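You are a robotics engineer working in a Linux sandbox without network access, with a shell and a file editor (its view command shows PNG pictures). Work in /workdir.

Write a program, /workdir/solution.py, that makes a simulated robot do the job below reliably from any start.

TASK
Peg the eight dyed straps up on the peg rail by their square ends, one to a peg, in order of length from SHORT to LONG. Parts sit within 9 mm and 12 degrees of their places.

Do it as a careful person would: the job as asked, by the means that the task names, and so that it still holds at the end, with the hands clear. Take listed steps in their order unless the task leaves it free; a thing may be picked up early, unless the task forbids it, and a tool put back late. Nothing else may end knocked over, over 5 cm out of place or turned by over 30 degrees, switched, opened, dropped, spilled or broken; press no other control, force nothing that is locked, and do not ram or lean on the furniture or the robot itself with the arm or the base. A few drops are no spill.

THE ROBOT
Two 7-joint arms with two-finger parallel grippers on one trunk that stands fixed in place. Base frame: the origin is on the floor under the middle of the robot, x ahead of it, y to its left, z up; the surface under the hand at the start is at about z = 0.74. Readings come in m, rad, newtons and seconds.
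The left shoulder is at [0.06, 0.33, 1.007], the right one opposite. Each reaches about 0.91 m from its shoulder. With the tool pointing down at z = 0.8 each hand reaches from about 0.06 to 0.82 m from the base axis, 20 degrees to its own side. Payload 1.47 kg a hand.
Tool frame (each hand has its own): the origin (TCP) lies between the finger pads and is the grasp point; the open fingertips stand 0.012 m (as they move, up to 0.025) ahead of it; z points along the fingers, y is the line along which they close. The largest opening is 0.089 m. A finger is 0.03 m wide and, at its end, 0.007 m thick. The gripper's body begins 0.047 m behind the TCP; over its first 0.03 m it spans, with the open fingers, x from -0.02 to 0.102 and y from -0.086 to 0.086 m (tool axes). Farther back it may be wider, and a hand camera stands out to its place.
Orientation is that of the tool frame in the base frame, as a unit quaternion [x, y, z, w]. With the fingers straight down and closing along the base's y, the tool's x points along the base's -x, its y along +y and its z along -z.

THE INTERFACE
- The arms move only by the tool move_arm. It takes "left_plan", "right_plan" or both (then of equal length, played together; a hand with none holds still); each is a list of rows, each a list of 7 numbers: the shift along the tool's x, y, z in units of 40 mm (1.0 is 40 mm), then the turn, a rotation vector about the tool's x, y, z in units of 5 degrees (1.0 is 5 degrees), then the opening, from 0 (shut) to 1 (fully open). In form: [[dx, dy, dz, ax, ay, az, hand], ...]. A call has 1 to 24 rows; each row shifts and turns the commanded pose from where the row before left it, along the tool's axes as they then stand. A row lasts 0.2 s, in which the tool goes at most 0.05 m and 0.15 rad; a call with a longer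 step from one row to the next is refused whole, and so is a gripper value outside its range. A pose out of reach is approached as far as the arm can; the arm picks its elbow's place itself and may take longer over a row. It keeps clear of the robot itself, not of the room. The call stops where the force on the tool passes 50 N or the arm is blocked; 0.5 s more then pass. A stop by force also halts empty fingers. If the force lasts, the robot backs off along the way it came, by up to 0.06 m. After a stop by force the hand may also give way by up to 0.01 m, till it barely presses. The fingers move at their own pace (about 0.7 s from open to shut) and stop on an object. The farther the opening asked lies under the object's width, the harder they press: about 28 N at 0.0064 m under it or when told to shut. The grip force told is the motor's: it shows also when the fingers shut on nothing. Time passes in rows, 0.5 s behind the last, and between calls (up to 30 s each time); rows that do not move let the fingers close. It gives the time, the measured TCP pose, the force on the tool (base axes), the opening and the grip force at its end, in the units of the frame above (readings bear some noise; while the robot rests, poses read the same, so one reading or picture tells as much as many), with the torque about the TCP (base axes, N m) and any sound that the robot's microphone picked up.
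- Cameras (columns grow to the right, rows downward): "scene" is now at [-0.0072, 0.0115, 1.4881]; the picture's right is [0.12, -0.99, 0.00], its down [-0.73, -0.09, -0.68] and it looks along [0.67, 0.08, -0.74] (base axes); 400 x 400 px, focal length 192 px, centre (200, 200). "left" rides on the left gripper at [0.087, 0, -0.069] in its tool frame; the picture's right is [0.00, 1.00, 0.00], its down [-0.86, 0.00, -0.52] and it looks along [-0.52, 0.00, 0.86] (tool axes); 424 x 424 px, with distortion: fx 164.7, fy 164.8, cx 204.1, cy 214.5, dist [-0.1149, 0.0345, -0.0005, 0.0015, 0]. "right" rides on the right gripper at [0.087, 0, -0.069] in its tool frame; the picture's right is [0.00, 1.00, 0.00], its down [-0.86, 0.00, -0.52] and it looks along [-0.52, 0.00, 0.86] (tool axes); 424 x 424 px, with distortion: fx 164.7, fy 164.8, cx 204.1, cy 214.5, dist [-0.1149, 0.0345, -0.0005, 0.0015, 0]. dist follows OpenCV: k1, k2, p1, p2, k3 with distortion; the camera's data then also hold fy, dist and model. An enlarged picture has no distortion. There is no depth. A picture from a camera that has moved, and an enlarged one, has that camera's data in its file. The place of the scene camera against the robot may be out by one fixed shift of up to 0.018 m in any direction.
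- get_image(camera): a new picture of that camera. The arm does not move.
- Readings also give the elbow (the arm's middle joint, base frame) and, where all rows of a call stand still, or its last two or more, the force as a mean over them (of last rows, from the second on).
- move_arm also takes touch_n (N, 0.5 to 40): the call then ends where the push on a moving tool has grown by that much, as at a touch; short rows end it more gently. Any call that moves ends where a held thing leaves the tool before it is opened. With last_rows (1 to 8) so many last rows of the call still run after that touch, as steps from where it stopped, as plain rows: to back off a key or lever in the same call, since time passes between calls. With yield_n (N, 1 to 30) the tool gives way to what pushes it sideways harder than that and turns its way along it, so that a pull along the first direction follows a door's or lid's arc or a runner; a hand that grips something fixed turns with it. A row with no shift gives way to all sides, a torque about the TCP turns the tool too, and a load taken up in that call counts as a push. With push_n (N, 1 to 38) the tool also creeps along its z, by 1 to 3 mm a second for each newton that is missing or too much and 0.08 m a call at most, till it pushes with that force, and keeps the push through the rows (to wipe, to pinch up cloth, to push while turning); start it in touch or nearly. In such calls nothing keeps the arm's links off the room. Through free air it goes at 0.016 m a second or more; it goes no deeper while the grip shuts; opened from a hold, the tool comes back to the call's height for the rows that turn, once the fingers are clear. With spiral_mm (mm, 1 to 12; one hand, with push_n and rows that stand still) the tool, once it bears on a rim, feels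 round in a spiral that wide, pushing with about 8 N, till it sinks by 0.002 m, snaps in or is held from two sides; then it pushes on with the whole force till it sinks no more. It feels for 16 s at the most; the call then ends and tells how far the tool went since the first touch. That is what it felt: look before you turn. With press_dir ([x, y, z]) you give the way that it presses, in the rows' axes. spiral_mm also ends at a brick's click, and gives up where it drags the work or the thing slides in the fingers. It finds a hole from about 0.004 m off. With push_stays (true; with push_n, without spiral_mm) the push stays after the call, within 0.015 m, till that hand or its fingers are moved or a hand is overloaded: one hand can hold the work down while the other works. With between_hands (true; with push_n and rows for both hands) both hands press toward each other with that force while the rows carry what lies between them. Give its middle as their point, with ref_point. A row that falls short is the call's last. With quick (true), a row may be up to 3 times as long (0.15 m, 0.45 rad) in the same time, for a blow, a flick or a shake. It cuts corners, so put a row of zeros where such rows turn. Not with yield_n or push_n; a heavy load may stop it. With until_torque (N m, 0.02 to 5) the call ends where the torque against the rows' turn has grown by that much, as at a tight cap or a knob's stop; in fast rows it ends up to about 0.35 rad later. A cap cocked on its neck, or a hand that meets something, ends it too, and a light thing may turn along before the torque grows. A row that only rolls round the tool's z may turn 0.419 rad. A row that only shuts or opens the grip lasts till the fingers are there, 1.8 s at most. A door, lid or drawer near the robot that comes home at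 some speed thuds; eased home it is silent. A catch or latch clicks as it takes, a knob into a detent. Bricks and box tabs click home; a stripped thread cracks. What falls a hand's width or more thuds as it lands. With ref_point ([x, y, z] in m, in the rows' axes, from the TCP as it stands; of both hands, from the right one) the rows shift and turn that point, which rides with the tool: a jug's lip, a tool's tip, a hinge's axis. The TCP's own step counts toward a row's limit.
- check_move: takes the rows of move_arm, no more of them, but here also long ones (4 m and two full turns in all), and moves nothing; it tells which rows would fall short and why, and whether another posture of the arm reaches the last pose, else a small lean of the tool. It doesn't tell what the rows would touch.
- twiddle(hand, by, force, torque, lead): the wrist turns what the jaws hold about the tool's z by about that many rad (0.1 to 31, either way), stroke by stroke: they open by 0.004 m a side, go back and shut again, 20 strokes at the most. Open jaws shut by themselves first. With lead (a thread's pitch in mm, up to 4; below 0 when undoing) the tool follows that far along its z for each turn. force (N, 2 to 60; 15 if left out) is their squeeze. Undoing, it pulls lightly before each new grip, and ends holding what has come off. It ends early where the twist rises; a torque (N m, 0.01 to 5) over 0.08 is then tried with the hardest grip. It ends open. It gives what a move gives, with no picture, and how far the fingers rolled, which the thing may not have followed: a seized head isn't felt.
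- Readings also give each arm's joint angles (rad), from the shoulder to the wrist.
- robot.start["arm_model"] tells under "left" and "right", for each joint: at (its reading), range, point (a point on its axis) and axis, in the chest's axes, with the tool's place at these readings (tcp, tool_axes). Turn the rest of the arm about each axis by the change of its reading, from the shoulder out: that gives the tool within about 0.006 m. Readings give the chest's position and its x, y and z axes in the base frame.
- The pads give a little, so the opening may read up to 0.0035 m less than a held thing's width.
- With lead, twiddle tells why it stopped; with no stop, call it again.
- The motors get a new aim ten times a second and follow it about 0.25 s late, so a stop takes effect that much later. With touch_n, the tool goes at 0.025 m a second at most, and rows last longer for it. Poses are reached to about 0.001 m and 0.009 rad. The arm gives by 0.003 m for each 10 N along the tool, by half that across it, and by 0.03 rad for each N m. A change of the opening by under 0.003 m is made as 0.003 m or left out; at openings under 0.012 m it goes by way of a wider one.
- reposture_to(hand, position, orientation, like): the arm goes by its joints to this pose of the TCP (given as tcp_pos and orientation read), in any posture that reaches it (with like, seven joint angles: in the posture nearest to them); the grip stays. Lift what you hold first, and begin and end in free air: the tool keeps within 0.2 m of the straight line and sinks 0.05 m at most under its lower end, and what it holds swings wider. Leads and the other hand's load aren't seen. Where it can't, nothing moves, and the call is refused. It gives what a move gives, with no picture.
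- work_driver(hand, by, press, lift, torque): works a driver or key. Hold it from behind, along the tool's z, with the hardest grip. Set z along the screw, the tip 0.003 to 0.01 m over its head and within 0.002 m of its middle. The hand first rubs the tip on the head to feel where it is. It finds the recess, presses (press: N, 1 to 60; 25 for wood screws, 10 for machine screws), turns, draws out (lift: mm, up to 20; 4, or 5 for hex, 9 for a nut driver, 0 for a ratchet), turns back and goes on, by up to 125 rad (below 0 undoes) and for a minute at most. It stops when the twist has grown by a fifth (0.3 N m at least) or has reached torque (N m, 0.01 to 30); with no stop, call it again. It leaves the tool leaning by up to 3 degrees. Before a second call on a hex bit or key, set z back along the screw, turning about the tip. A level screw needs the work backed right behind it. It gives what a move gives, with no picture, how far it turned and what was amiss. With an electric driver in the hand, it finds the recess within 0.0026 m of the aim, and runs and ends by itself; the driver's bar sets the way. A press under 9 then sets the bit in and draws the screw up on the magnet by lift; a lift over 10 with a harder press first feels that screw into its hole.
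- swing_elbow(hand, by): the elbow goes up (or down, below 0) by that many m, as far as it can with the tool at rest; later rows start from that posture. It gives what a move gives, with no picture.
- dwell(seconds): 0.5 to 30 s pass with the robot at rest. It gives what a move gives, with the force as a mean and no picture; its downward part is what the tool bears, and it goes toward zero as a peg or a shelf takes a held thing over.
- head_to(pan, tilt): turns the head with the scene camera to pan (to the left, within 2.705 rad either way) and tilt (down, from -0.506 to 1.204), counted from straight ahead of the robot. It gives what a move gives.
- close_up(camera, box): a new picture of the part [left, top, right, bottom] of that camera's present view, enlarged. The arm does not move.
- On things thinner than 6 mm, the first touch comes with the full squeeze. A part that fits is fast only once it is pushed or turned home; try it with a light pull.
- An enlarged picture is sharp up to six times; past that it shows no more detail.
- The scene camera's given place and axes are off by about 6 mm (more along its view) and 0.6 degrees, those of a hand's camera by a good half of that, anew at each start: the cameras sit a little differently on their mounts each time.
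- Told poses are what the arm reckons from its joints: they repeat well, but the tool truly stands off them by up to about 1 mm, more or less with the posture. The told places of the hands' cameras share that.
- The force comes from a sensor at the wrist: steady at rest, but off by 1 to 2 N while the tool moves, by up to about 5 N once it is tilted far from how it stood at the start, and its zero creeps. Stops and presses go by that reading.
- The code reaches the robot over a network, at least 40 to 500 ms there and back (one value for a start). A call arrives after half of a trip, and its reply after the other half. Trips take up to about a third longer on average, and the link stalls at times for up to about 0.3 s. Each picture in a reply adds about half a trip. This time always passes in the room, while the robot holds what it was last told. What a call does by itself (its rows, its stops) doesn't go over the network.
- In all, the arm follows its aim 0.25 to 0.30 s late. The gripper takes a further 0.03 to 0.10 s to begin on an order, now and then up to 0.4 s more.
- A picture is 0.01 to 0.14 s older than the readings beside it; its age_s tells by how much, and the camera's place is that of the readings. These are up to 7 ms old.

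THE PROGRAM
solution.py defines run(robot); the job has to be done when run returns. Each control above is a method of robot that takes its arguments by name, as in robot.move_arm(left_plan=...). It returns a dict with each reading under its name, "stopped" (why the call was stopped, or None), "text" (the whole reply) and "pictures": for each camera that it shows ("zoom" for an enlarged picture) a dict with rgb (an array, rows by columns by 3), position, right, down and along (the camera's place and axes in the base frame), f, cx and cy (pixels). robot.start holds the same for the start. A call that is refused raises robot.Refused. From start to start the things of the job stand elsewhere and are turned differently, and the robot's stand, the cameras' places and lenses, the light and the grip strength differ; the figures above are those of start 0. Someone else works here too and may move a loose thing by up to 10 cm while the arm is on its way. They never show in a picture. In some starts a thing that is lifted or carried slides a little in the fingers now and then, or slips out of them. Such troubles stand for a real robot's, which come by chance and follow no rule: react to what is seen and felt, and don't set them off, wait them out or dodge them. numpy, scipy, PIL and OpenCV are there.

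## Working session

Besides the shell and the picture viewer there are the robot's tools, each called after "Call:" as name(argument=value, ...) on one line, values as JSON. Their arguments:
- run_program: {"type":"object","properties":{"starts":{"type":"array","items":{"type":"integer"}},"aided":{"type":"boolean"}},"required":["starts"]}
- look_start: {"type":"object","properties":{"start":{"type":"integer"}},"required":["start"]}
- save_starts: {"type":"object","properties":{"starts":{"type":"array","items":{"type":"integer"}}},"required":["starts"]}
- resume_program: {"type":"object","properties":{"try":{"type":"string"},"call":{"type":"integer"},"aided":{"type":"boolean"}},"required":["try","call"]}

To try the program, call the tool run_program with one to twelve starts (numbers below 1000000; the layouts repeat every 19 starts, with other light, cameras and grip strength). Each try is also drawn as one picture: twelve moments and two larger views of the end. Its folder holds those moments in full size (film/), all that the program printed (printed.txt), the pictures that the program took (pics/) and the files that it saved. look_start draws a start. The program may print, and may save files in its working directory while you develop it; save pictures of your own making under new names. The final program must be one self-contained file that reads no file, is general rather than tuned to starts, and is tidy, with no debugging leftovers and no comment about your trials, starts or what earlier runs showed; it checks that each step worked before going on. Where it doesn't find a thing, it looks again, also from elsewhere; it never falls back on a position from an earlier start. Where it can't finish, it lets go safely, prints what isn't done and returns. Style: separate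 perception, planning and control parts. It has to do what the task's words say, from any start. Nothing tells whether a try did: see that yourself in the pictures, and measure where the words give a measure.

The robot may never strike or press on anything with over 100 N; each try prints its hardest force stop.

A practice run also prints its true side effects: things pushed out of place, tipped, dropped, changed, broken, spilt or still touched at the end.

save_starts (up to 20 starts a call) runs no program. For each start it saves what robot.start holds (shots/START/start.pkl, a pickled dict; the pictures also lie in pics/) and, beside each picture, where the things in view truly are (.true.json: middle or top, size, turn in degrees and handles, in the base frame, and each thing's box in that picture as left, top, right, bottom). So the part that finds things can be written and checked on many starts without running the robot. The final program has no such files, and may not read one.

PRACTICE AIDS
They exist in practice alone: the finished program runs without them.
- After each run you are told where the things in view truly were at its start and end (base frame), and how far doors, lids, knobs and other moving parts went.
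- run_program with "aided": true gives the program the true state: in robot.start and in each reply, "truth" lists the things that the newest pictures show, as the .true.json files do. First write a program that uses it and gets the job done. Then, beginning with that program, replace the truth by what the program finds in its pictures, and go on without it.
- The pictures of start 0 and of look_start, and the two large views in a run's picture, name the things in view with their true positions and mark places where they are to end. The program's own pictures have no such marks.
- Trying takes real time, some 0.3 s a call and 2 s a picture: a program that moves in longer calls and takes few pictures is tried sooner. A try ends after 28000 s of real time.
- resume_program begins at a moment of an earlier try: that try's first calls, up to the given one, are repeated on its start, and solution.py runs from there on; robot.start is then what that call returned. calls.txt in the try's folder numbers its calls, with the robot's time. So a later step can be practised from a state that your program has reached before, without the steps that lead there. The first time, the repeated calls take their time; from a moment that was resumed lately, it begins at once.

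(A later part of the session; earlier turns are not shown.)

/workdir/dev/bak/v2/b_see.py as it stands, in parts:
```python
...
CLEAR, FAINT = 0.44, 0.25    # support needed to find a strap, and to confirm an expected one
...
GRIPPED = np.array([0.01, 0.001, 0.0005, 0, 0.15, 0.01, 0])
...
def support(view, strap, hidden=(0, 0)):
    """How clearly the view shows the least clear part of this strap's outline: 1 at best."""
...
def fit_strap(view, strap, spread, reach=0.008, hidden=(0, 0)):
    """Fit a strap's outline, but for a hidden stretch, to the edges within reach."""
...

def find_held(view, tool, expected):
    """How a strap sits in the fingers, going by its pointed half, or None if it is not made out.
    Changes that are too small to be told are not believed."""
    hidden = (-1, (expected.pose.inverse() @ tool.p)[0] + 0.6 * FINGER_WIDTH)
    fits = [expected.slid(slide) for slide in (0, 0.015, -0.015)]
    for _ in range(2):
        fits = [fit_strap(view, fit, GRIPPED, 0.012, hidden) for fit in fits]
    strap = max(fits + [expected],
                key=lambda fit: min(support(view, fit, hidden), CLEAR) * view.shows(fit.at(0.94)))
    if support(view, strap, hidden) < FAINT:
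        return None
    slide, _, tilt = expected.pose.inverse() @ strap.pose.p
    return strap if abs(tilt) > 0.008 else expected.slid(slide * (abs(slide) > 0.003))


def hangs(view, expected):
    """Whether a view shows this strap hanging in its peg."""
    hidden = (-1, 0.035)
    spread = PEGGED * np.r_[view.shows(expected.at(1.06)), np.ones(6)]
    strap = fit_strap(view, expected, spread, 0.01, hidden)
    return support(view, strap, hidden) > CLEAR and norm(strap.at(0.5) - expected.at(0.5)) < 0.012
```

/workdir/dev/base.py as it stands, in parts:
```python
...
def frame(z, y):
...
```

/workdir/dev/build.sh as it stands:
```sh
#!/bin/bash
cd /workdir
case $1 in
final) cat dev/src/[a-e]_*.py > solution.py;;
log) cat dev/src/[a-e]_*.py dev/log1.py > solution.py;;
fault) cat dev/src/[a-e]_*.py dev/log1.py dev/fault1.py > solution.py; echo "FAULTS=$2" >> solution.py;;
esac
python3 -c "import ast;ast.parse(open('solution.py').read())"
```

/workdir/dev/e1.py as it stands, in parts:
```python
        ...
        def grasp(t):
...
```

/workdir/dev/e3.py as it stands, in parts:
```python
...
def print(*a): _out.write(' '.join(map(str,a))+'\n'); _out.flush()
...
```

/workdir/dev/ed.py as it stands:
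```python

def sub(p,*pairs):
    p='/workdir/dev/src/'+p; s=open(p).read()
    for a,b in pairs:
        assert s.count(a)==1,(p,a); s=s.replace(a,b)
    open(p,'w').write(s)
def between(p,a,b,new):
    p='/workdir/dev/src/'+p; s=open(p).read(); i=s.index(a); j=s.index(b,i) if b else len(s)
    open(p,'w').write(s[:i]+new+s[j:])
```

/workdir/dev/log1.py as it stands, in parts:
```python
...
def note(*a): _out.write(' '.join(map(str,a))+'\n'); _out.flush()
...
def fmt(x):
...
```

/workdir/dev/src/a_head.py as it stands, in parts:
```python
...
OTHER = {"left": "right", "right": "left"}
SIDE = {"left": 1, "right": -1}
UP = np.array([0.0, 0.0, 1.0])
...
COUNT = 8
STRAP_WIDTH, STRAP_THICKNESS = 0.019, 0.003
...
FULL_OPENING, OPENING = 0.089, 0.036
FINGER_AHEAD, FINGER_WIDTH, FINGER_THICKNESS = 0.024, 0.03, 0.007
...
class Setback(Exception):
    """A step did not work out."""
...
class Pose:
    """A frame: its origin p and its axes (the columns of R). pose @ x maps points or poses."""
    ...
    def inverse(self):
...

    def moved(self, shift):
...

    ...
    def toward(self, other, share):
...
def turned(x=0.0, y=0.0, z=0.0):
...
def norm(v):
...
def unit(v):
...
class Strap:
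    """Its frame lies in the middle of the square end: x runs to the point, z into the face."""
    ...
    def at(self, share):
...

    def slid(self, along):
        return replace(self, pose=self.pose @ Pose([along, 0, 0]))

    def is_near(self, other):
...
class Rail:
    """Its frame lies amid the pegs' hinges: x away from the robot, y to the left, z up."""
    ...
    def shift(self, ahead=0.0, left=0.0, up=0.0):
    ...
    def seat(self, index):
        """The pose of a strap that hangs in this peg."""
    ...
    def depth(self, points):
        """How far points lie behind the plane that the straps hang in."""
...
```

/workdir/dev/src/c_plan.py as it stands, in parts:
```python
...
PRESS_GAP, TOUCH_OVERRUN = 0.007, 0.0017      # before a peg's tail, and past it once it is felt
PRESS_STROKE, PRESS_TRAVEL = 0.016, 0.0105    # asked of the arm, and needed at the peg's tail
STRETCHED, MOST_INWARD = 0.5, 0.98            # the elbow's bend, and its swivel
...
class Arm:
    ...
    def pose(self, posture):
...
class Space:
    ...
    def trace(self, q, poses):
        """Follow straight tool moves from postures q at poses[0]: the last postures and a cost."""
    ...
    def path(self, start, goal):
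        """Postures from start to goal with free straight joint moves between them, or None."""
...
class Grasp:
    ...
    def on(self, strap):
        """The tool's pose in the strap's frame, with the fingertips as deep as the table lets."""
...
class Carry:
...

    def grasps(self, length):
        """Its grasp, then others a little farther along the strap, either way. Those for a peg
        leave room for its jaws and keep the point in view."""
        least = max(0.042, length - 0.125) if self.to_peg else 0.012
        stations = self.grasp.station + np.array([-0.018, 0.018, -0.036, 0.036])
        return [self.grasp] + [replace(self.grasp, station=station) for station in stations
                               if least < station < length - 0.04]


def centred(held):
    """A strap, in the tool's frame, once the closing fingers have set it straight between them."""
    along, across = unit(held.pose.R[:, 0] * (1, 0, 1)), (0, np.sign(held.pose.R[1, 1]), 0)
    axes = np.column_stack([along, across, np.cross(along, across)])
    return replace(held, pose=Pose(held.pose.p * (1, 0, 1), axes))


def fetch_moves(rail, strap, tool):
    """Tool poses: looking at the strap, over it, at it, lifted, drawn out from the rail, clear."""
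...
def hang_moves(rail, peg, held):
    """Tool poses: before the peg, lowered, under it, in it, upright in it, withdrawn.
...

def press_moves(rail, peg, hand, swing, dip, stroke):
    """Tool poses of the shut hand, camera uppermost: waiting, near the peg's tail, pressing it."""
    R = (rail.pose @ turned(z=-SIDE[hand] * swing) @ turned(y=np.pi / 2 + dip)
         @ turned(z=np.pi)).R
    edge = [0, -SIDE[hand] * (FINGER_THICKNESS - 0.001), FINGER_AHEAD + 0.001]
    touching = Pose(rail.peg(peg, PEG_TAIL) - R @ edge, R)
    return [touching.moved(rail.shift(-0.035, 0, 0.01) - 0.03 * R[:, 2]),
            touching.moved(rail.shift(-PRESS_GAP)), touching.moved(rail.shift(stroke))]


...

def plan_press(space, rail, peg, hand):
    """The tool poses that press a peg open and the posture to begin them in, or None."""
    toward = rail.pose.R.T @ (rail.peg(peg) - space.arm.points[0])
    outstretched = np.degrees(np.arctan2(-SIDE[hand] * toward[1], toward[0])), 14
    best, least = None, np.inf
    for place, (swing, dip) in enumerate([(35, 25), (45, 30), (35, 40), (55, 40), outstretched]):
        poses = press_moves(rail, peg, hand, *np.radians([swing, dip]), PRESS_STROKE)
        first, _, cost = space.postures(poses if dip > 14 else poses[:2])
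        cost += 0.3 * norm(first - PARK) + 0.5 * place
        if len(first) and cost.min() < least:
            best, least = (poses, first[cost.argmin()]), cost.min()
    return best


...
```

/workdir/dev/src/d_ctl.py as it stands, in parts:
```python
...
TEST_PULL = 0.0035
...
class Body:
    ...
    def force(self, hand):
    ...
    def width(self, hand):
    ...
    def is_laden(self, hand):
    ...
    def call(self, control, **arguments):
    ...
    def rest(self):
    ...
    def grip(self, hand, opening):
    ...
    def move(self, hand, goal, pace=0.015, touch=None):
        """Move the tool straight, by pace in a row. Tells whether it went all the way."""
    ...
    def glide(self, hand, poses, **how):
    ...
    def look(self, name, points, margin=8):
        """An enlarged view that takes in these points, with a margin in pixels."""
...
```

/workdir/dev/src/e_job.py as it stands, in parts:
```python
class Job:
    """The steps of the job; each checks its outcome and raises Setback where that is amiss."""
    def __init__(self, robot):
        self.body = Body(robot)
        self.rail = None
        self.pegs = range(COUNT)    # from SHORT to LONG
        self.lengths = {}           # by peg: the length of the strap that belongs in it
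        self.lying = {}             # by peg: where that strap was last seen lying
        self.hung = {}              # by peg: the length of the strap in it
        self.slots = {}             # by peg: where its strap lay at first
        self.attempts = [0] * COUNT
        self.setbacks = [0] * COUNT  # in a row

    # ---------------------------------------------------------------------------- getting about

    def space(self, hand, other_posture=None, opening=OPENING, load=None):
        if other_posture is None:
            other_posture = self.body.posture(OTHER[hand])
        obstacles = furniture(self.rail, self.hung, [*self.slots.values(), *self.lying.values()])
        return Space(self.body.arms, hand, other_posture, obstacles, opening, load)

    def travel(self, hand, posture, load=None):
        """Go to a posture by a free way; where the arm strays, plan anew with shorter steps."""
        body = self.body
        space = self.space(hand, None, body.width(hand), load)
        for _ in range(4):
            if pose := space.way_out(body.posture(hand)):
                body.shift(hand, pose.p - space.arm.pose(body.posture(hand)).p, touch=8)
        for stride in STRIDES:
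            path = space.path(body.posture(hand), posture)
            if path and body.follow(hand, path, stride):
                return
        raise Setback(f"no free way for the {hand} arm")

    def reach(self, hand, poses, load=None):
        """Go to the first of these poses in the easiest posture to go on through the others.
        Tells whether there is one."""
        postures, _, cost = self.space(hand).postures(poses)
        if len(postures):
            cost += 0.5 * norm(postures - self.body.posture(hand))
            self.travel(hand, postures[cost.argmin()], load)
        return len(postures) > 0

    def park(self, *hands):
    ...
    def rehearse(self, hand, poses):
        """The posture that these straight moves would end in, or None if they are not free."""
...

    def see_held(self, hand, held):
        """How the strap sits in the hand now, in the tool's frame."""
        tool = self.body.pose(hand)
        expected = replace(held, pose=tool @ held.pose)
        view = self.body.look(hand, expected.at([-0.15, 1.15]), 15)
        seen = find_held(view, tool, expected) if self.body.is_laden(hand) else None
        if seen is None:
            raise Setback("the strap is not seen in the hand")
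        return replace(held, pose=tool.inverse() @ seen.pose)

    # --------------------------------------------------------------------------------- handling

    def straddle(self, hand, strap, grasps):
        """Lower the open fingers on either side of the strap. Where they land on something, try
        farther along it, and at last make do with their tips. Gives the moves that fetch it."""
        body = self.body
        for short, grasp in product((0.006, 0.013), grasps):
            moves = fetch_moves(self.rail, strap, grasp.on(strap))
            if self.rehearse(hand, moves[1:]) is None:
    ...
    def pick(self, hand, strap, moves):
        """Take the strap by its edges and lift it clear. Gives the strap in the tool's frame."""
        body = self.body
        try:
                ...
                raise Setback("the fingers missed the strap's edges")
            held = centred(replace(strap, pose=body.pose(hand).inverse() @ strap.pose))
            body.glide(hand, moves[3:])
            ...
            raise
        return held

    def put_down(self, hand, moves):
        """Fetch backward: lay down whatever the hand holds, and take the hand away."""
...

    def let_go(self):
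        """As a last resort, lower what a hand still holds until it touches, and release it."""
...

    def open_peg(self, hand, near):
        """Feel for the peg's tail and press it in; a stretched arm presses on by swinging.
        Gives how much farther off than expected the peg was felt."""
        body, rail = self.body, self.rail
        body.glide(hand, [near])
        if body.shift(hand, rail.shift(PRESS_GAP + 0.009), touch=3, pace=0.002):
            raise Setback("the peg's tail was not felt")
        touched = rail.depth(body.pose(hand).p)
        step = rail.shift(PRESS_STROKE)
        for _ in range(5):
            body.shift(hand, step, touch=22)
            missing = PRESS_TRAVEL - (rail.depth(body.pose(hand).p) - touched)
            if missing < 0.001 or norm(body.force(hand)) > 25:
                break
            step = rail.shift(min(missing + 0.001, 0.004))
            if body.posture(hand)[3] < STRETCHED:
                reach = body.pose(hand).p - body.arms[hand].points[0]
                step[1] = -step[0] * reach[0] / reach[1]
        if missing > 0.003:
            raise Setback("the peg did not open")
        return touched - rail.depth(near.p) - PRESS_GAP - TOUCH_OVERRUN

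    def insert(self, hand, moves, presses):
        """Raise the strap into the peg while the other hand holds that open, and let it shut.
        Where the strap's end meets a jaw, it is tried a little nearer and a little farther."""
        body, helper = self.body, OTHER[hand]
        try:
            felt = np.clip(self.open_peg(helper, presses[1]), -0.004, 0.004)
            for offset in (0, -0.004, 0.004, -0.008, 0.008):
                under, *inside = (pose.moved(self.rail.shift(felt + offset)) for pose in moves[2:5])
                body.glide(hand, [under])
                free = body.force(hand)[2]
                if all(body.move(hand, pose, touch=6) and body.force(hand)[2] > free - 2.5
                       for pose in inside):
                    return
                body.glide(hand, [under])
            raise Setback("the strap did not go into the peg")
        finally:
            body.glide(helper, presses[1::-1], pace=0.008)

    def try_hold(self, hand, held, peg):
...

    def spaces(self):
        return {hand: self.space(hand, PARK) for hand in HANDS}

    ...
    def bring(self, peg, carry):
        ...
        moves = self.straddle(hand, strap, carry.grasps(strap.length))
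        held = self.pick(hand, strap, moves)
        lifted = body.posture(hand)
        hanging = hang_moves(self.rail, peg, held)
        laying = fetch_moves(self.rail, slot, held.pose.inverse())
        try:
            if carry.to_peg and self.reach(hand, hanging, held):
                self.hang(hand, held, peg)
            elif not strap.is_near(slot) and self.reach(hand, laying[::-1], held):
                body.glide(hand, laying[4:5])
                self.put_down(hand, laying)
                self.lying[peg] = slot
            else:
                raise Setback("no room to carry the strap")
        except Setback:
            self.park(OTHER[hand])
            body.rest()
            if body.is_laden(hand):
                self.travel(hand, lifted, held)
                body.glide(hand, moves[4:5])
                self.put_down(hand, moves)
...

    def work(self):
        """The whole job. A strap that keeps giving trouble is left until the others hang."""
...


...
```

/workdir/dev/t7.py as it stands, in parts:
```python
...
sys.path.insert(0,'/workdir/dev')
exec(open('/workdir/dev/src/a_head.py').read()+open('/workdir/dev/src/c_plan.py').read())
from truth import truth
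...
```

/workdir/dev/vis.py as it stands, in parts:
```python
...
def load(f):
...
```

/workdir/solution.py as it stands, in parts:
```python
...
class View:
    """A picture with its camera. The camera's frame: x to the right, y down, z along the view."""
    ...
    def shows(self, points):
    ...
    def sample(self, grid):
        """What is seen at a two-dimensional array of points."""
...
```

View /tmp/m.png

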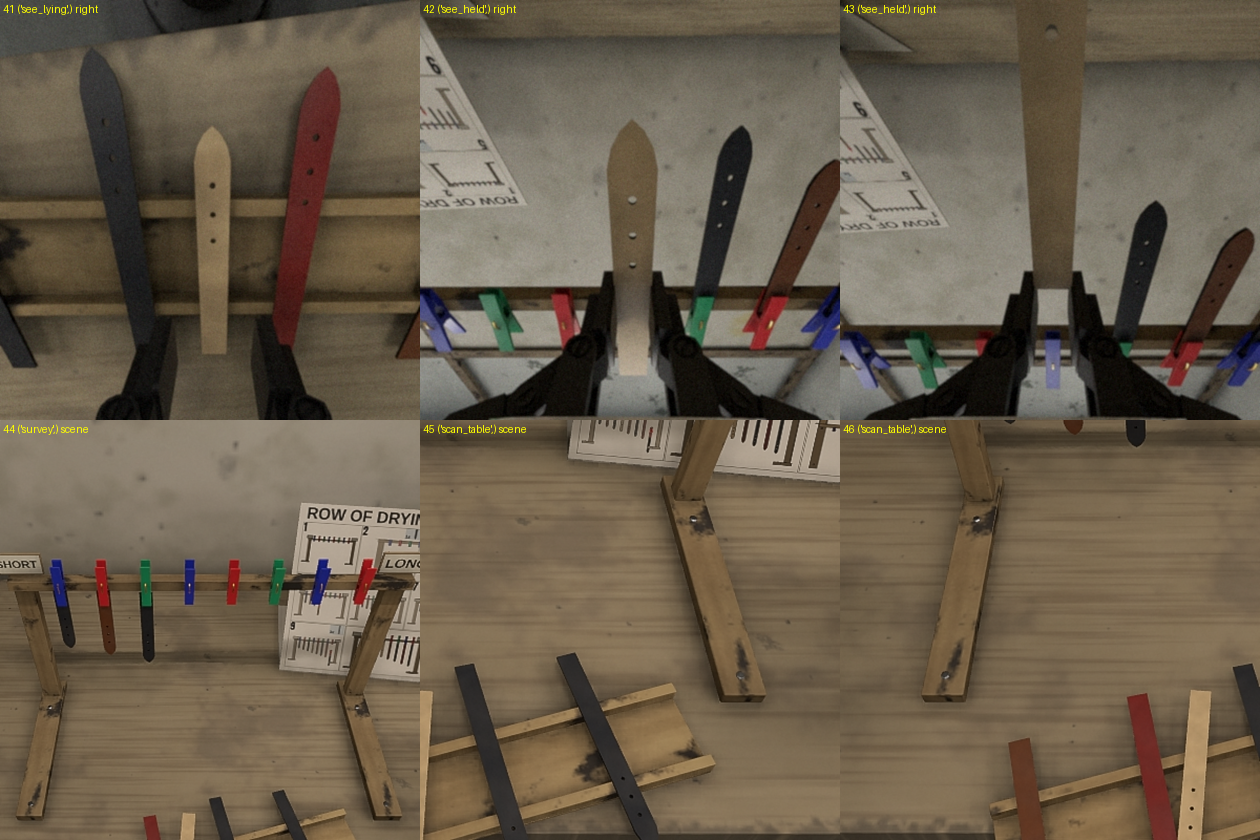

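```bash
cd /workdir; cat dev/p16.py | head -30; cat > dev/p17.py <<'EOF'
import glob,pickle,re,sys
exec(''.join(open(f).read() for f in sorted(glob.glob('/workdir/dev/src/[a-e]_*.py'))))
def cases(pat):
    for d in sorted(glob.glob('/workdir/runs/'+pat)):
        L=pickle.load(open(d+'/log.pkl','rb')); pic=None
        for l in open(d+'/trace.txt'):
            if l.startswith('pic'): pic=int(l.split()[1])
            if l.startswith('> find_held'):
                e=L[pic]; h=e['cam']; r=e['reading']
                tool=Pose(r[h+'_tcp_pos'],Rotation.from_quat(r[h+'_orientation']).as_matrix())
                m=re.search(r'S\((\[.*?\]) d(\[.*?\]) L([\d.]+)\)',l); p=np.array(eval(m[1]))/1000; a=unit(np.array(eval(m[2])))
                y=tool.R[:,1]; z=unit(np.cross(a,y))
                if z@tool.R[:,2]<0: z=-z
                yield d[-12:]+f'#{pic}',View(e['pic'],Pose(e['cor'])),tool,Strap(Pose(p,np.column_stack([a,np.cross(z,a),z])),float(m[3])/1000)
if __name__=='__main__':
    rows=[];
    for name,view,tool,s in cases('03[45]*'):
        st=(s.pose.inverse()@tool.p)[0]
        xs=np.arange(st+0.03,st-0.12,-0.0005)
        grid=s.pose@np.stack(np.broadcast_arrays(xs[None,:],np.array([-0.005,-0.002,0.002,0.005])[:,None],-0.0015),-1)
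        im=view.sample(grid)*view.shows(grid)[...,None]; rows.append((round(s.length/0.015-7.33),im))
    rows.sort(key=lambda r:r[0]); im=np.vstack([r[1] for r in rows]); n=len(im)//3
    im=np.hstack([im[k*n:(k+1)*n] for k in range(3)])
    cv2.imwrite('/tmp/m.png',cv2.resize(im[...,::-1]*1.3,None,fx=1.4,fy=1.5,interpolation=cv2.INTER_NEAREST)); print(len(rows))
EOF
python3 dev/p17.py
```

```text
from data import *
import re
def helds(pats):
  for d in sorted(sum([glob.glob('/workdir/runs/'+p) for p in pats],[])):
    L=pickle.load(open(d+'/log.pkl','rb')); tr=open(d+'/trace.txt').read()
    for m in re.finditer(r'pic (\d+) see_held (\w+)\n> find_held \[.*?\] S\((\[.*?\]) d(\[.*?\]) L([\d.]+)\)',tr):
        e=L[int(m[1])]; T=tool(e); v=View(e['pic'],Pose(e['cor'])); Ln=float(m[5])/1000; x=unit(np.array(eval(m[4]))); y=T.R[:,1]*np.sign(x@T.R[:,0]); x=unit(x-y*(x@y))
        yield d.split('start')[1]+' '+m[1],v,T,Strap(Pose(np.array(eval(m[3]))/1000,np.column_stack([x,y,np.cross(x,y)])),Ln)
if __name__=='__main__':
  out=[]
  for n,v,T,nom in helds(sys.argv[1:]):
    hid=(-1,(nom.pose.inverse()@T.p)[0]+0.018); f=nom
    for _ in range(2): f=fit_strap(v,f,GRIPPED,0.012,hid)
    out.append((support(v,f,hid),n,1000*(nom.pose.inverse()@f.pose.p)[::2],draw(v,[nom],(0,255,0),draw(v,[f]))))
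  out.sort(key=lambda o:o[0]); print([round(o[0],2) for o in out[:20]])
  t=sorted(out,key=lambda o:-abs(o[2][1])); print([round(o[2][1],1) for o in t[:20]])
  mont([(o[3],f'{o[1]} {o[0]:.2f} {o[2]}') for o in out[:4]+t[:4]],'/tmp/m.png',4,400)
359[ WARN:0@1.172] global loadsave.cpp:1063 imwrite_ Unsupported depth image for selected encoder is fallbacked to CV_8U.
```

View /tmp/m.png

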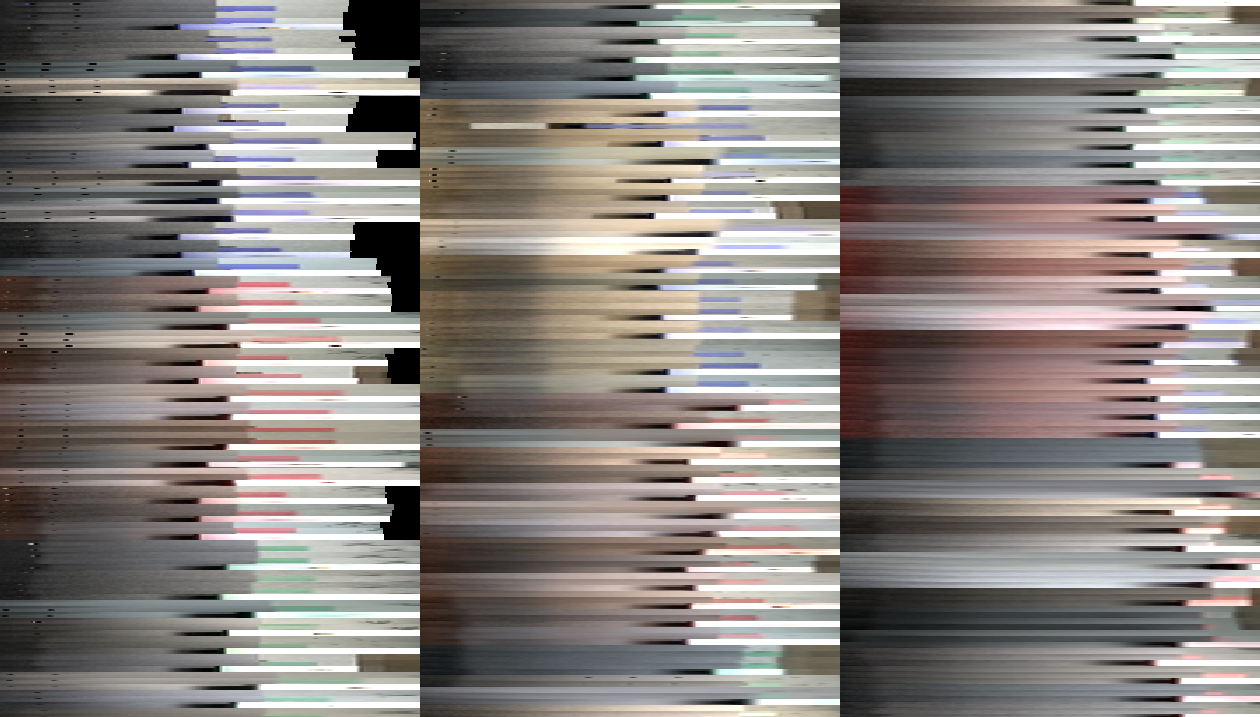

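```bash
cd /workdir; cat > /tmp/e.py <<'EOF'
import sys; sys.path.insert(0,'/workdir/dev')
from ed import *
between('b_see.py','def find_held(','def hangs(','''def find_end(view, strap, station):
    """How far a strap that is held at this station has slid toward its point, going by the first
    sharp edge across it from the fingers on."""
    slides = np.arange(station + FINGER_WIDTH / 2, -0.005, -0.001)
    grid = [[(x, y, -STRAP_THICKNESS / 2) for x in slides] for y in (-0.005, -0.004, 0.004, 0.005)]
    colours = view.colours(strap.pose @ grid).mean(0)
    sharp = norm(colours[2:] - colours[:-2]) > 14 + 0.12 * norm(colours[:-2])
    return slides[1:-1][sharp].max(initial=0)


def find_held(view, tool, expected):
    """How a strap sits in the fingers, going by its point or, if that has slid out of view, by its
    square end; None if it is not made out. Changes too small to be told are not believed."""
    def hidden(strap):
        return -1, strap.station(tool.p) + 0.6 * FINGER_WIDTH

    def clearness(strap):
        return min(support(view, strap, hidden(strap)), CLEAR)

    by_end = expected.slid(find_end(view, expected, expected.station(tool.p)))
    fits = [expected.slid(slide) for slide in (0, 0.015, -0.015)] + [by_end]
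    for _ in range(2):
        fits = [fit_strap(view, fit, GRIPPED, 0.012, hidden(fit)) for fit in fits]
    fits = [fit for fit in fits + [expected] if view.shows(fit.at(0.97)) and clearness(fit) > FAINT]
    strap = max(fits, key=clearness, default=by_end)
    if clearness(strap) < FAINT:
        return None
    slide, _, tilt = expected.pose.inverse() @ strap.pose.p
    return strap if abs(tilt) > 0.008 else expected.slid(slide * (abs(slide) > 0.003))


''')
sub('a_head.py',('''    def slid(self, along):''','''    def station(self, point):
        """How far along the strap a point lies."""
        return (self.pose.inverse() @ point)[0]

    def slid(self, along):'''))
EOF
python3 /tmp/e.py; cat > dev/p18.py <<'EOF'
from p17 import *
import collections
E=[];n=0
for name,view,tool,s in cases(sys.argv[1]):
    e=find_end(view,s,s.station(tool.p)); f=find_held(view,tool,s); n+=1
    inpeg=abs(s.pose.p[2]-1.0115)<0.005
    E.append((inpeg,round(e*1000)))
    d=None if f is None else (1000*(s.pose.inverse()@f.pose.p)).round(1)
    if d is None or abs(d).max()>0.1 or (not inpeg and e>0.006) or not view.shows(s.at(0.97)): print(name,'L%.0f'%(s.length*1000),inpeg,'end %.0f'%(e*1000),d,view.shows(s.at(0.97)))
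for k in (False,True): print(k,sorted(collections.Counter(e for i,e in E if i==k).items()))
EOF
cd dev; python3 p18.py '03[45]*' 2>&1 | tail -40
```

```text
34_start6668#9 L110 False end 3 [ 3.  0. -0.] True
34_start6668#43 L155 False end 82 [82.3  0.   0. ] True
34_start6668#72 L170 False end 0 [ 3.4  0.  -0. ] True
_start532261#9 L110 False end 0 [3.8 0.  0. ] True
_start665262#54 L213 False end 0 [3.7 0.  0. ] True
35_start6668#19 L140 False end 0 [3.1 0.  0. ] True
_start798265#20 L141 False end 5 [ 3.1  0.  -0. ] True
False [(0, 195), (1, 32), (2, 9), (3, 7), (4, 3), (5, 2), (82, 1)]
True [(0, 1), (4, 2), (5, 2), (8, 1), (9, 3), (10, 4), (11, 4), (12, 19), (13, 15), (14, 14), (15, 14), (16, 13), (18, 1), (19, 1), (20, 1), (21, 2), (23, 1), (24, 1), (27, 1), (28, 1), (29, 1), (30, 3), (31, 2), (32, 2), (38, 1)]
```

```bash
cd /workdir; cat > /tmp/e.py <<'EOF'
import sys; sys.path.insert(0,'/workdir/dev')
from ed import *
between('c_plan.py','''    def grasps(self, length):''','def centred(','''    def grasps(self, length):
        """Its grasp, then others a little farther along the strap, either way."""
        stations = self.grasp.station + np.array([-0.018, 0.018, -0.036, 0.036])
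        least = least_station(length) if self.to_peg else 0.012
        return [self.grasp] + [replace(self.grasp, station=station) for station in stations
                               if least < station < length - 0.04]


def least_station(length):
    """A hold nearer to the square end leaves the peg no room, or the point out of view."""
    return max(0.04, length - 0.125)


''')
sub('e_job.py',
('''        self.attempts = [0] * COUNT
        self.setbacks = [0] * COUNT  # in a row
''','''        self.held = None            # the strap last taken, in the tool's frame
        self.attempts = [0] * COUNT
        self.setbacks = [0] * COUNT  # in a row
'''),
('def travel(self, hand, posture, load=None):','def travel(self, hand, posture):'),
('self.space(hand, None, body.width(hand), load)','self.space(hand, None, body.width(hand), self.held if body.is_laden(hand) else None)'),
('def reach(self, hand, poses, load=None):','def reach(self, hand, poses):'),
('postures[cost.argmin()], load)','postures[cost.argmin()])'),
('''lift it clear. Gives the strap in the tool's frame."""''','''lift it clear."""'''),
('''            held = centred(replace(''','''            self.held = centred(replace('''),
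('''            raise
        return held
''','''            raise
'''),
)
between('e_job.py','    def see_held(','    # ----------------------------------------------------------------------------'+'----- handling','''    def see_held(self, hand):
        """See how the strap sits in the hand now. Tells whether it was made out."""
        tool = self.body.pose(hand)
        expected = replace(self.held, pose=tool @ self.held.pose)
        view = self.body.look(hand, expected.at([-0.15, 1.5]), 15)
        seen = find_held(view, tool, expected) if self.body.is_laden(hand) else None
        if seen:
            self.held = replace(seen, pose=tool.inverse() @ seen.pose)
        return seen is not None

    def take_aim(self, hand, peg):
        """The moves that hang the strap up, by how it sits in the hand now."""
        if not self.see_held(hand):
            raise Setback("the strap is not seen in the hand")
        if self.held.station(np.zeros(3)) < least_station(self.held.length):
            raise Setback("the strap slid too far in the fingers")
        return hang_moves(self.rail, peg, self.held)

''')
between('e_job.py','    def let_go(','    def let_go(','''    def lay(self, hand, peg, place):
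        """Lay the held strap in a place, or nearly so. Tells whether the arm has room for that."""
        for along in (0, 0.025, 0.05):
            moves = fetch_moves(self.rail, place.slid(along), self.held.pose.inverse())
            if self.reach(hand, moves[::-1]):
                self.body.glide(hand, moves[4:5])
                self.put_down(hand, moves)
                self.lying[peg] = place.slid(along)
                return True
        return False

''')
between('e_job.py','    def open_peg(','    def spaces(','''    def open_peg(self, hand, near):
        """Feel for the peg's tail and press it in; a stretched arm presses on by swinging.
        Gives how much farther off than expected the peg was felt."""
        body, rail = self.body, self.rail
        body.glide(hand, [near])
        if body.shift(hand, rail.shift(PRESS_GAP + 0.012), touch=3, pace=0.002):
            raise Setback("the peg's tail was not felt")
        touched = rail.depth(body.pose(hand).p)
        step = rail.shift(PRESS_STROKE)
        for _ in range(5):
            body.shift(hand, step, touch=22)
            missing = PRESS_TRAVEL - (rail.depth(body.pose(hand).p) - touched)
            if missing < 0.001 or norm(body.force(hand)) > 25:
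                break
            step = rail.shift(min(missing + 0.001, 0.004))
            if body.posture(hand)[3] < STRETCHED:
                reach = body.pose(hand).p - body.arms[hand].points[0]
                step[1] = -step[0] * reach[0] / reach[1]
        if missing > 0.003:
            raise Setback("the peg did not open")
        return touched - rail.depth(near.p) - PRESS_GAP - TOUCH_OVERRUN

    def insert(self, hand, moves, presses):
        """Raise the strap into the peg while the other hand holds that open, and let it shut.
        Where the strap's end meets a jaw, it is tried a little nearer and a little farther."""
        body, rail, helper = self.body, self.rail, OTHER[hand]
        try:
            felt = np.clip(self.open_peg(helper, presses[1]), -0.004, 0.006)
            self.rail = Rail(rail.pose.moved(rail.shift(felt)))
            for offset in (0, -0.004, 0.004, -0.008, 0.008):
                under, inside, upright = (pose.moved(rail.shift(felt + offset))
                                          for pose in moves[2:5])
                body.glide(hand, [under])
                free = body.force(hand)[2]
                if (body.move(hand, inside, touch=6) and body.force(hand)[2] > free - 2.5
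                        and any(body.move(hand, upright, touch=6) for _ in range(2))):
                    return
                body.glide(hand, [under])
            raise Setback("the strap did not go into the peg")
        finally:
            body.glide(helper, presses[1::-1], pace=0.008)

    def try_hold(self, hand, peg):
        """Make sure that the peg resists a light pull and that the strap sits well in it."""
        body = self.body
        body.rest()
        slack = body.force(hand)
        body.shift(hand, -TEST_PULL * UP)
        resistance = (body.force(hand) - slack)[2]
        body.shift(hand, TEST_PULL * UP)
        if resistance < 1:
            raise Setback("the peg does not hold the strap")
        wanted = replace(self.held, pose=self.rail.seat(peg)).at(0.5)
        if not self.see_held(hand) or norm(body.pose(hand) @ self.held.at(0.5) - wanted) > 0.007:
            raise Setback("the strap does not sit well in the peg")

    def hang(self, hand, peg):
        """From before the peg: get the strap pegged up, let it go and withdraw."""
        body, helper = self.body, OTHER[hand]
        moves = self.take_aim(hand, peg)
        seated = self.rehearse(hand, moves[:5])
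        press = seated is not None and plan_press(self.space(helper, seated, 0), self.rail, peg)
        if not press:
            raise Setback("no room for both hands at the peg")
        presses, posture = press
        body.grip(helper, 0)
        self.travel(helper, posture)
        body.glide(hand, moves[1:2])
        moves = self.take_aim(hand, peg)
        body.glide(hand, moves[2:3])
        try:
            self.insert(hand, moves, presses)
            self.try_hold(hand, peg)
        except Setback:
            body.move(hand, moves[2], touch=20)
            body.glide(hand, moves[:1], pace=0.008)
            raise
        body.grip(hand, OPENING)
        body.glide(hand, moves[5:])
        self.hung[peg] = self.held.length
        del self.lying[peg]
        pegged = replace(self.held, pose=self.rail.seat(peg))
        if not hangs(body.look(hand, pegged.at([-0.3, 1.15]), 15), pegged):
            raise Setback("the strap is not seen in its peg")

''')
between('e_job.py','''        held = self.pick(hand, strap, moves)''','    def work(','''        self.pick(hand, strap, moves)
        lifted = body.posture(hand)
        try:
            if carry.to_peg and self.reach(hand, hang_moves(self.rail, peg, self.held)):
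                self.hang(hand, peg)
            elif strap.is_near(slot) or not self.lay(hand, peg, slot):
                raise Setback("no room to carry the strap")
        except Setback:
            self.park(OTHER[hand])
            body.rest()
            if body.is_laden(hand):
                self.see_held(hand)
                if not self.lay(hand, peg, strap):
                    self.travel(hand, lifted)
                    body.glide(hand, moves[4:5])
                    self.put_down(hand, moves)
            raise

''')
sub('c_plan.py',
('def plan_press(space, rail, peg, hand):','def plan_press(space, rail, peg):'),
('np.arctan2(-SIDE[hand] * toward[1], toward[0])','np.arctan2(-space.arm.side * toward[1], toward[0])'),
('press_moves(rail, peg, hand, *np.radians([swing, dip]), PRESS_STROKE)','press_moves(rail, peg, space.arm.side, *np.radians([swing, dip]))'),
('def press_moves(rail, peg, hand, swing, dip, stroke):','def press_moves(rail, peg, side, swing, dip):'),
('''    R = (rail.pose @ turned(z=-SIDE[hand] * swing) @ turned(y=np.pi / 2 + dip)
         @ turned(z=np.pi)).R
    edge = [0, -SIDE[hand] * (FINGER''','''    R = (rail.pose @ turned(z=-side * swing) @ turned(y=np.pi / 2 + dip) @ turned(z=np.pi)).R
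    edge = [0, -side * (FINGER'''),
('rail.shift(stroke))]','rail.shift(PRESS_STROKE))]'))
EOF
python3 /tmp/e.py; grep -n "^===\|held" dev/src/e_job.py | head -40
```

```text
14:        self.held = None            # the strap last taken, in the tool's frame
29:        space = self.space(hand, None, body.width(hand), self.held if body.is_laden(hand) else None)
167:    def see_held(self, hand):
170:        expected = replace(self.held, pose=tool @ self.held.pose)
172:        seen = find_held(view, tool, expected) if self.body.is_laden(hand) else None
174:            self.held = replace(seen, pose=tool.inverse() @ seen.pose)
179:        if not self.see_held(hand):
181:        if self.held.station(np.zeros(3)) < least_station(self.held.length):
183:        return hang_moves(self.rail, peg, self.held)
210:            self.held = centred(replace(strap, pose=body.pose(hand).inverse() @ strap.pose))
226:        """Lay the held strap in a place, or nearly so. Tells whether the arm has room for that."""
228:            moves = fetch_moves(self.rail, place.slid(along), self.held.pose.inverse())
297:        wanted = replace(self.held, pose=self.rail.seat(peg)).at(0.5)
298:        if not self.see_held(hand) or norm(body.pose(hand) @ self.held.at(0.5) - wanted) > 0.007:
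324:        self.hung[peg] = self.held.length
326:        pegged = replace(self.held, pose=self.rail.seat(peg))
382:            if carry.to_peg and self.reach(hand, hang_moves(self.rail, peg, self.held)):
390:                self.see_held(hand)
```

```bash
cd /workdir; cat > dev/fault1.py <<'EOF'


_ap=Job.approach; _pick=Job.pick; _aim=Job.take_aim; _tr=Job.travel; _ins=Job.insert
def approach(s,peg):
    s.fault=FAULTS.pop(peg,('',)); s.aims=0
    if s.fault[0]=='moved': s.lying[peg]=replace(s.lying[peg],pose=s.lying[peg].pose.moved(s.fault[1]))
    return _ap(s,peg)
def slip(s,h):
    note('FAULT slip'); n=s.fault[2]; s.fault=('',); b=s.body
    b.reading=b.call('move_arm',**{h+'_plan':[[0]*6+[0.0225/0.089]]*n+[[0]*7]*3})
def insert(s,h,moves,presses):
    if s.fault[0]=='under':
        a=s.body.aim[h]; s.body.move(h,Pose(a.p,(turned(x=s.fault[1],y=s.fault[2])@a).R)); drop(s,h); raise Setback('fault')
    if s.fault[:2]==('slip',3): slip(s,h)
    return _ins(s,h,moves,presses)
def drop(s,h): note('FAULT drop'); s.fault=('',); s.body.grip(h,0.026); s.body.rest(); s.body.grip(h,0)
def pick(s,h,strap,moves):
    _pick(s,h,strap,moves)
    if s.fault[0]=='slide':
        d=Pose([s.fault[1],0,0.013])@turned(y=np.radians(s.fault[2]))@Pose([0,0,-0.013]); note('FAULT',s.fault)
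        note('true',fmt(s.held)); s.held=replace(s.held,pose=d@s.held.pose)
    if s.fault[0]=='lift': drop(s,h); raise Setback('fault')
def travel(s,h,q):
    if s.body.is_laden(h) and s.fault[0]=='mid':
        _tr(s,h,(q+s.body.posture(h))/2); drop(s,h); raise Setback('fault')
    return _tr(s,h,q)
def take_aim(s,h,peg):
    s.aims+=1
    if s.fault[0]=='stage': drop(s,h)
    if s.fault[:2]==('slip',s.aims): slip(s,h)
    return _aim(s,h,peg)
Job.approach,Job.pick,Job.take_aim,Job.travel,Job.insert=approach,pick,take_aim,travel,insert
EOF
dev/build.sh fault "{0:('slide',-0.012,0),1:('slide',-0.03,0),3:('slip',2,1),4:('slip',2,2),5:('slip',3,2),6:('slip',1,2),7:('slip',2,2)}"
```

```text
(no output)
```

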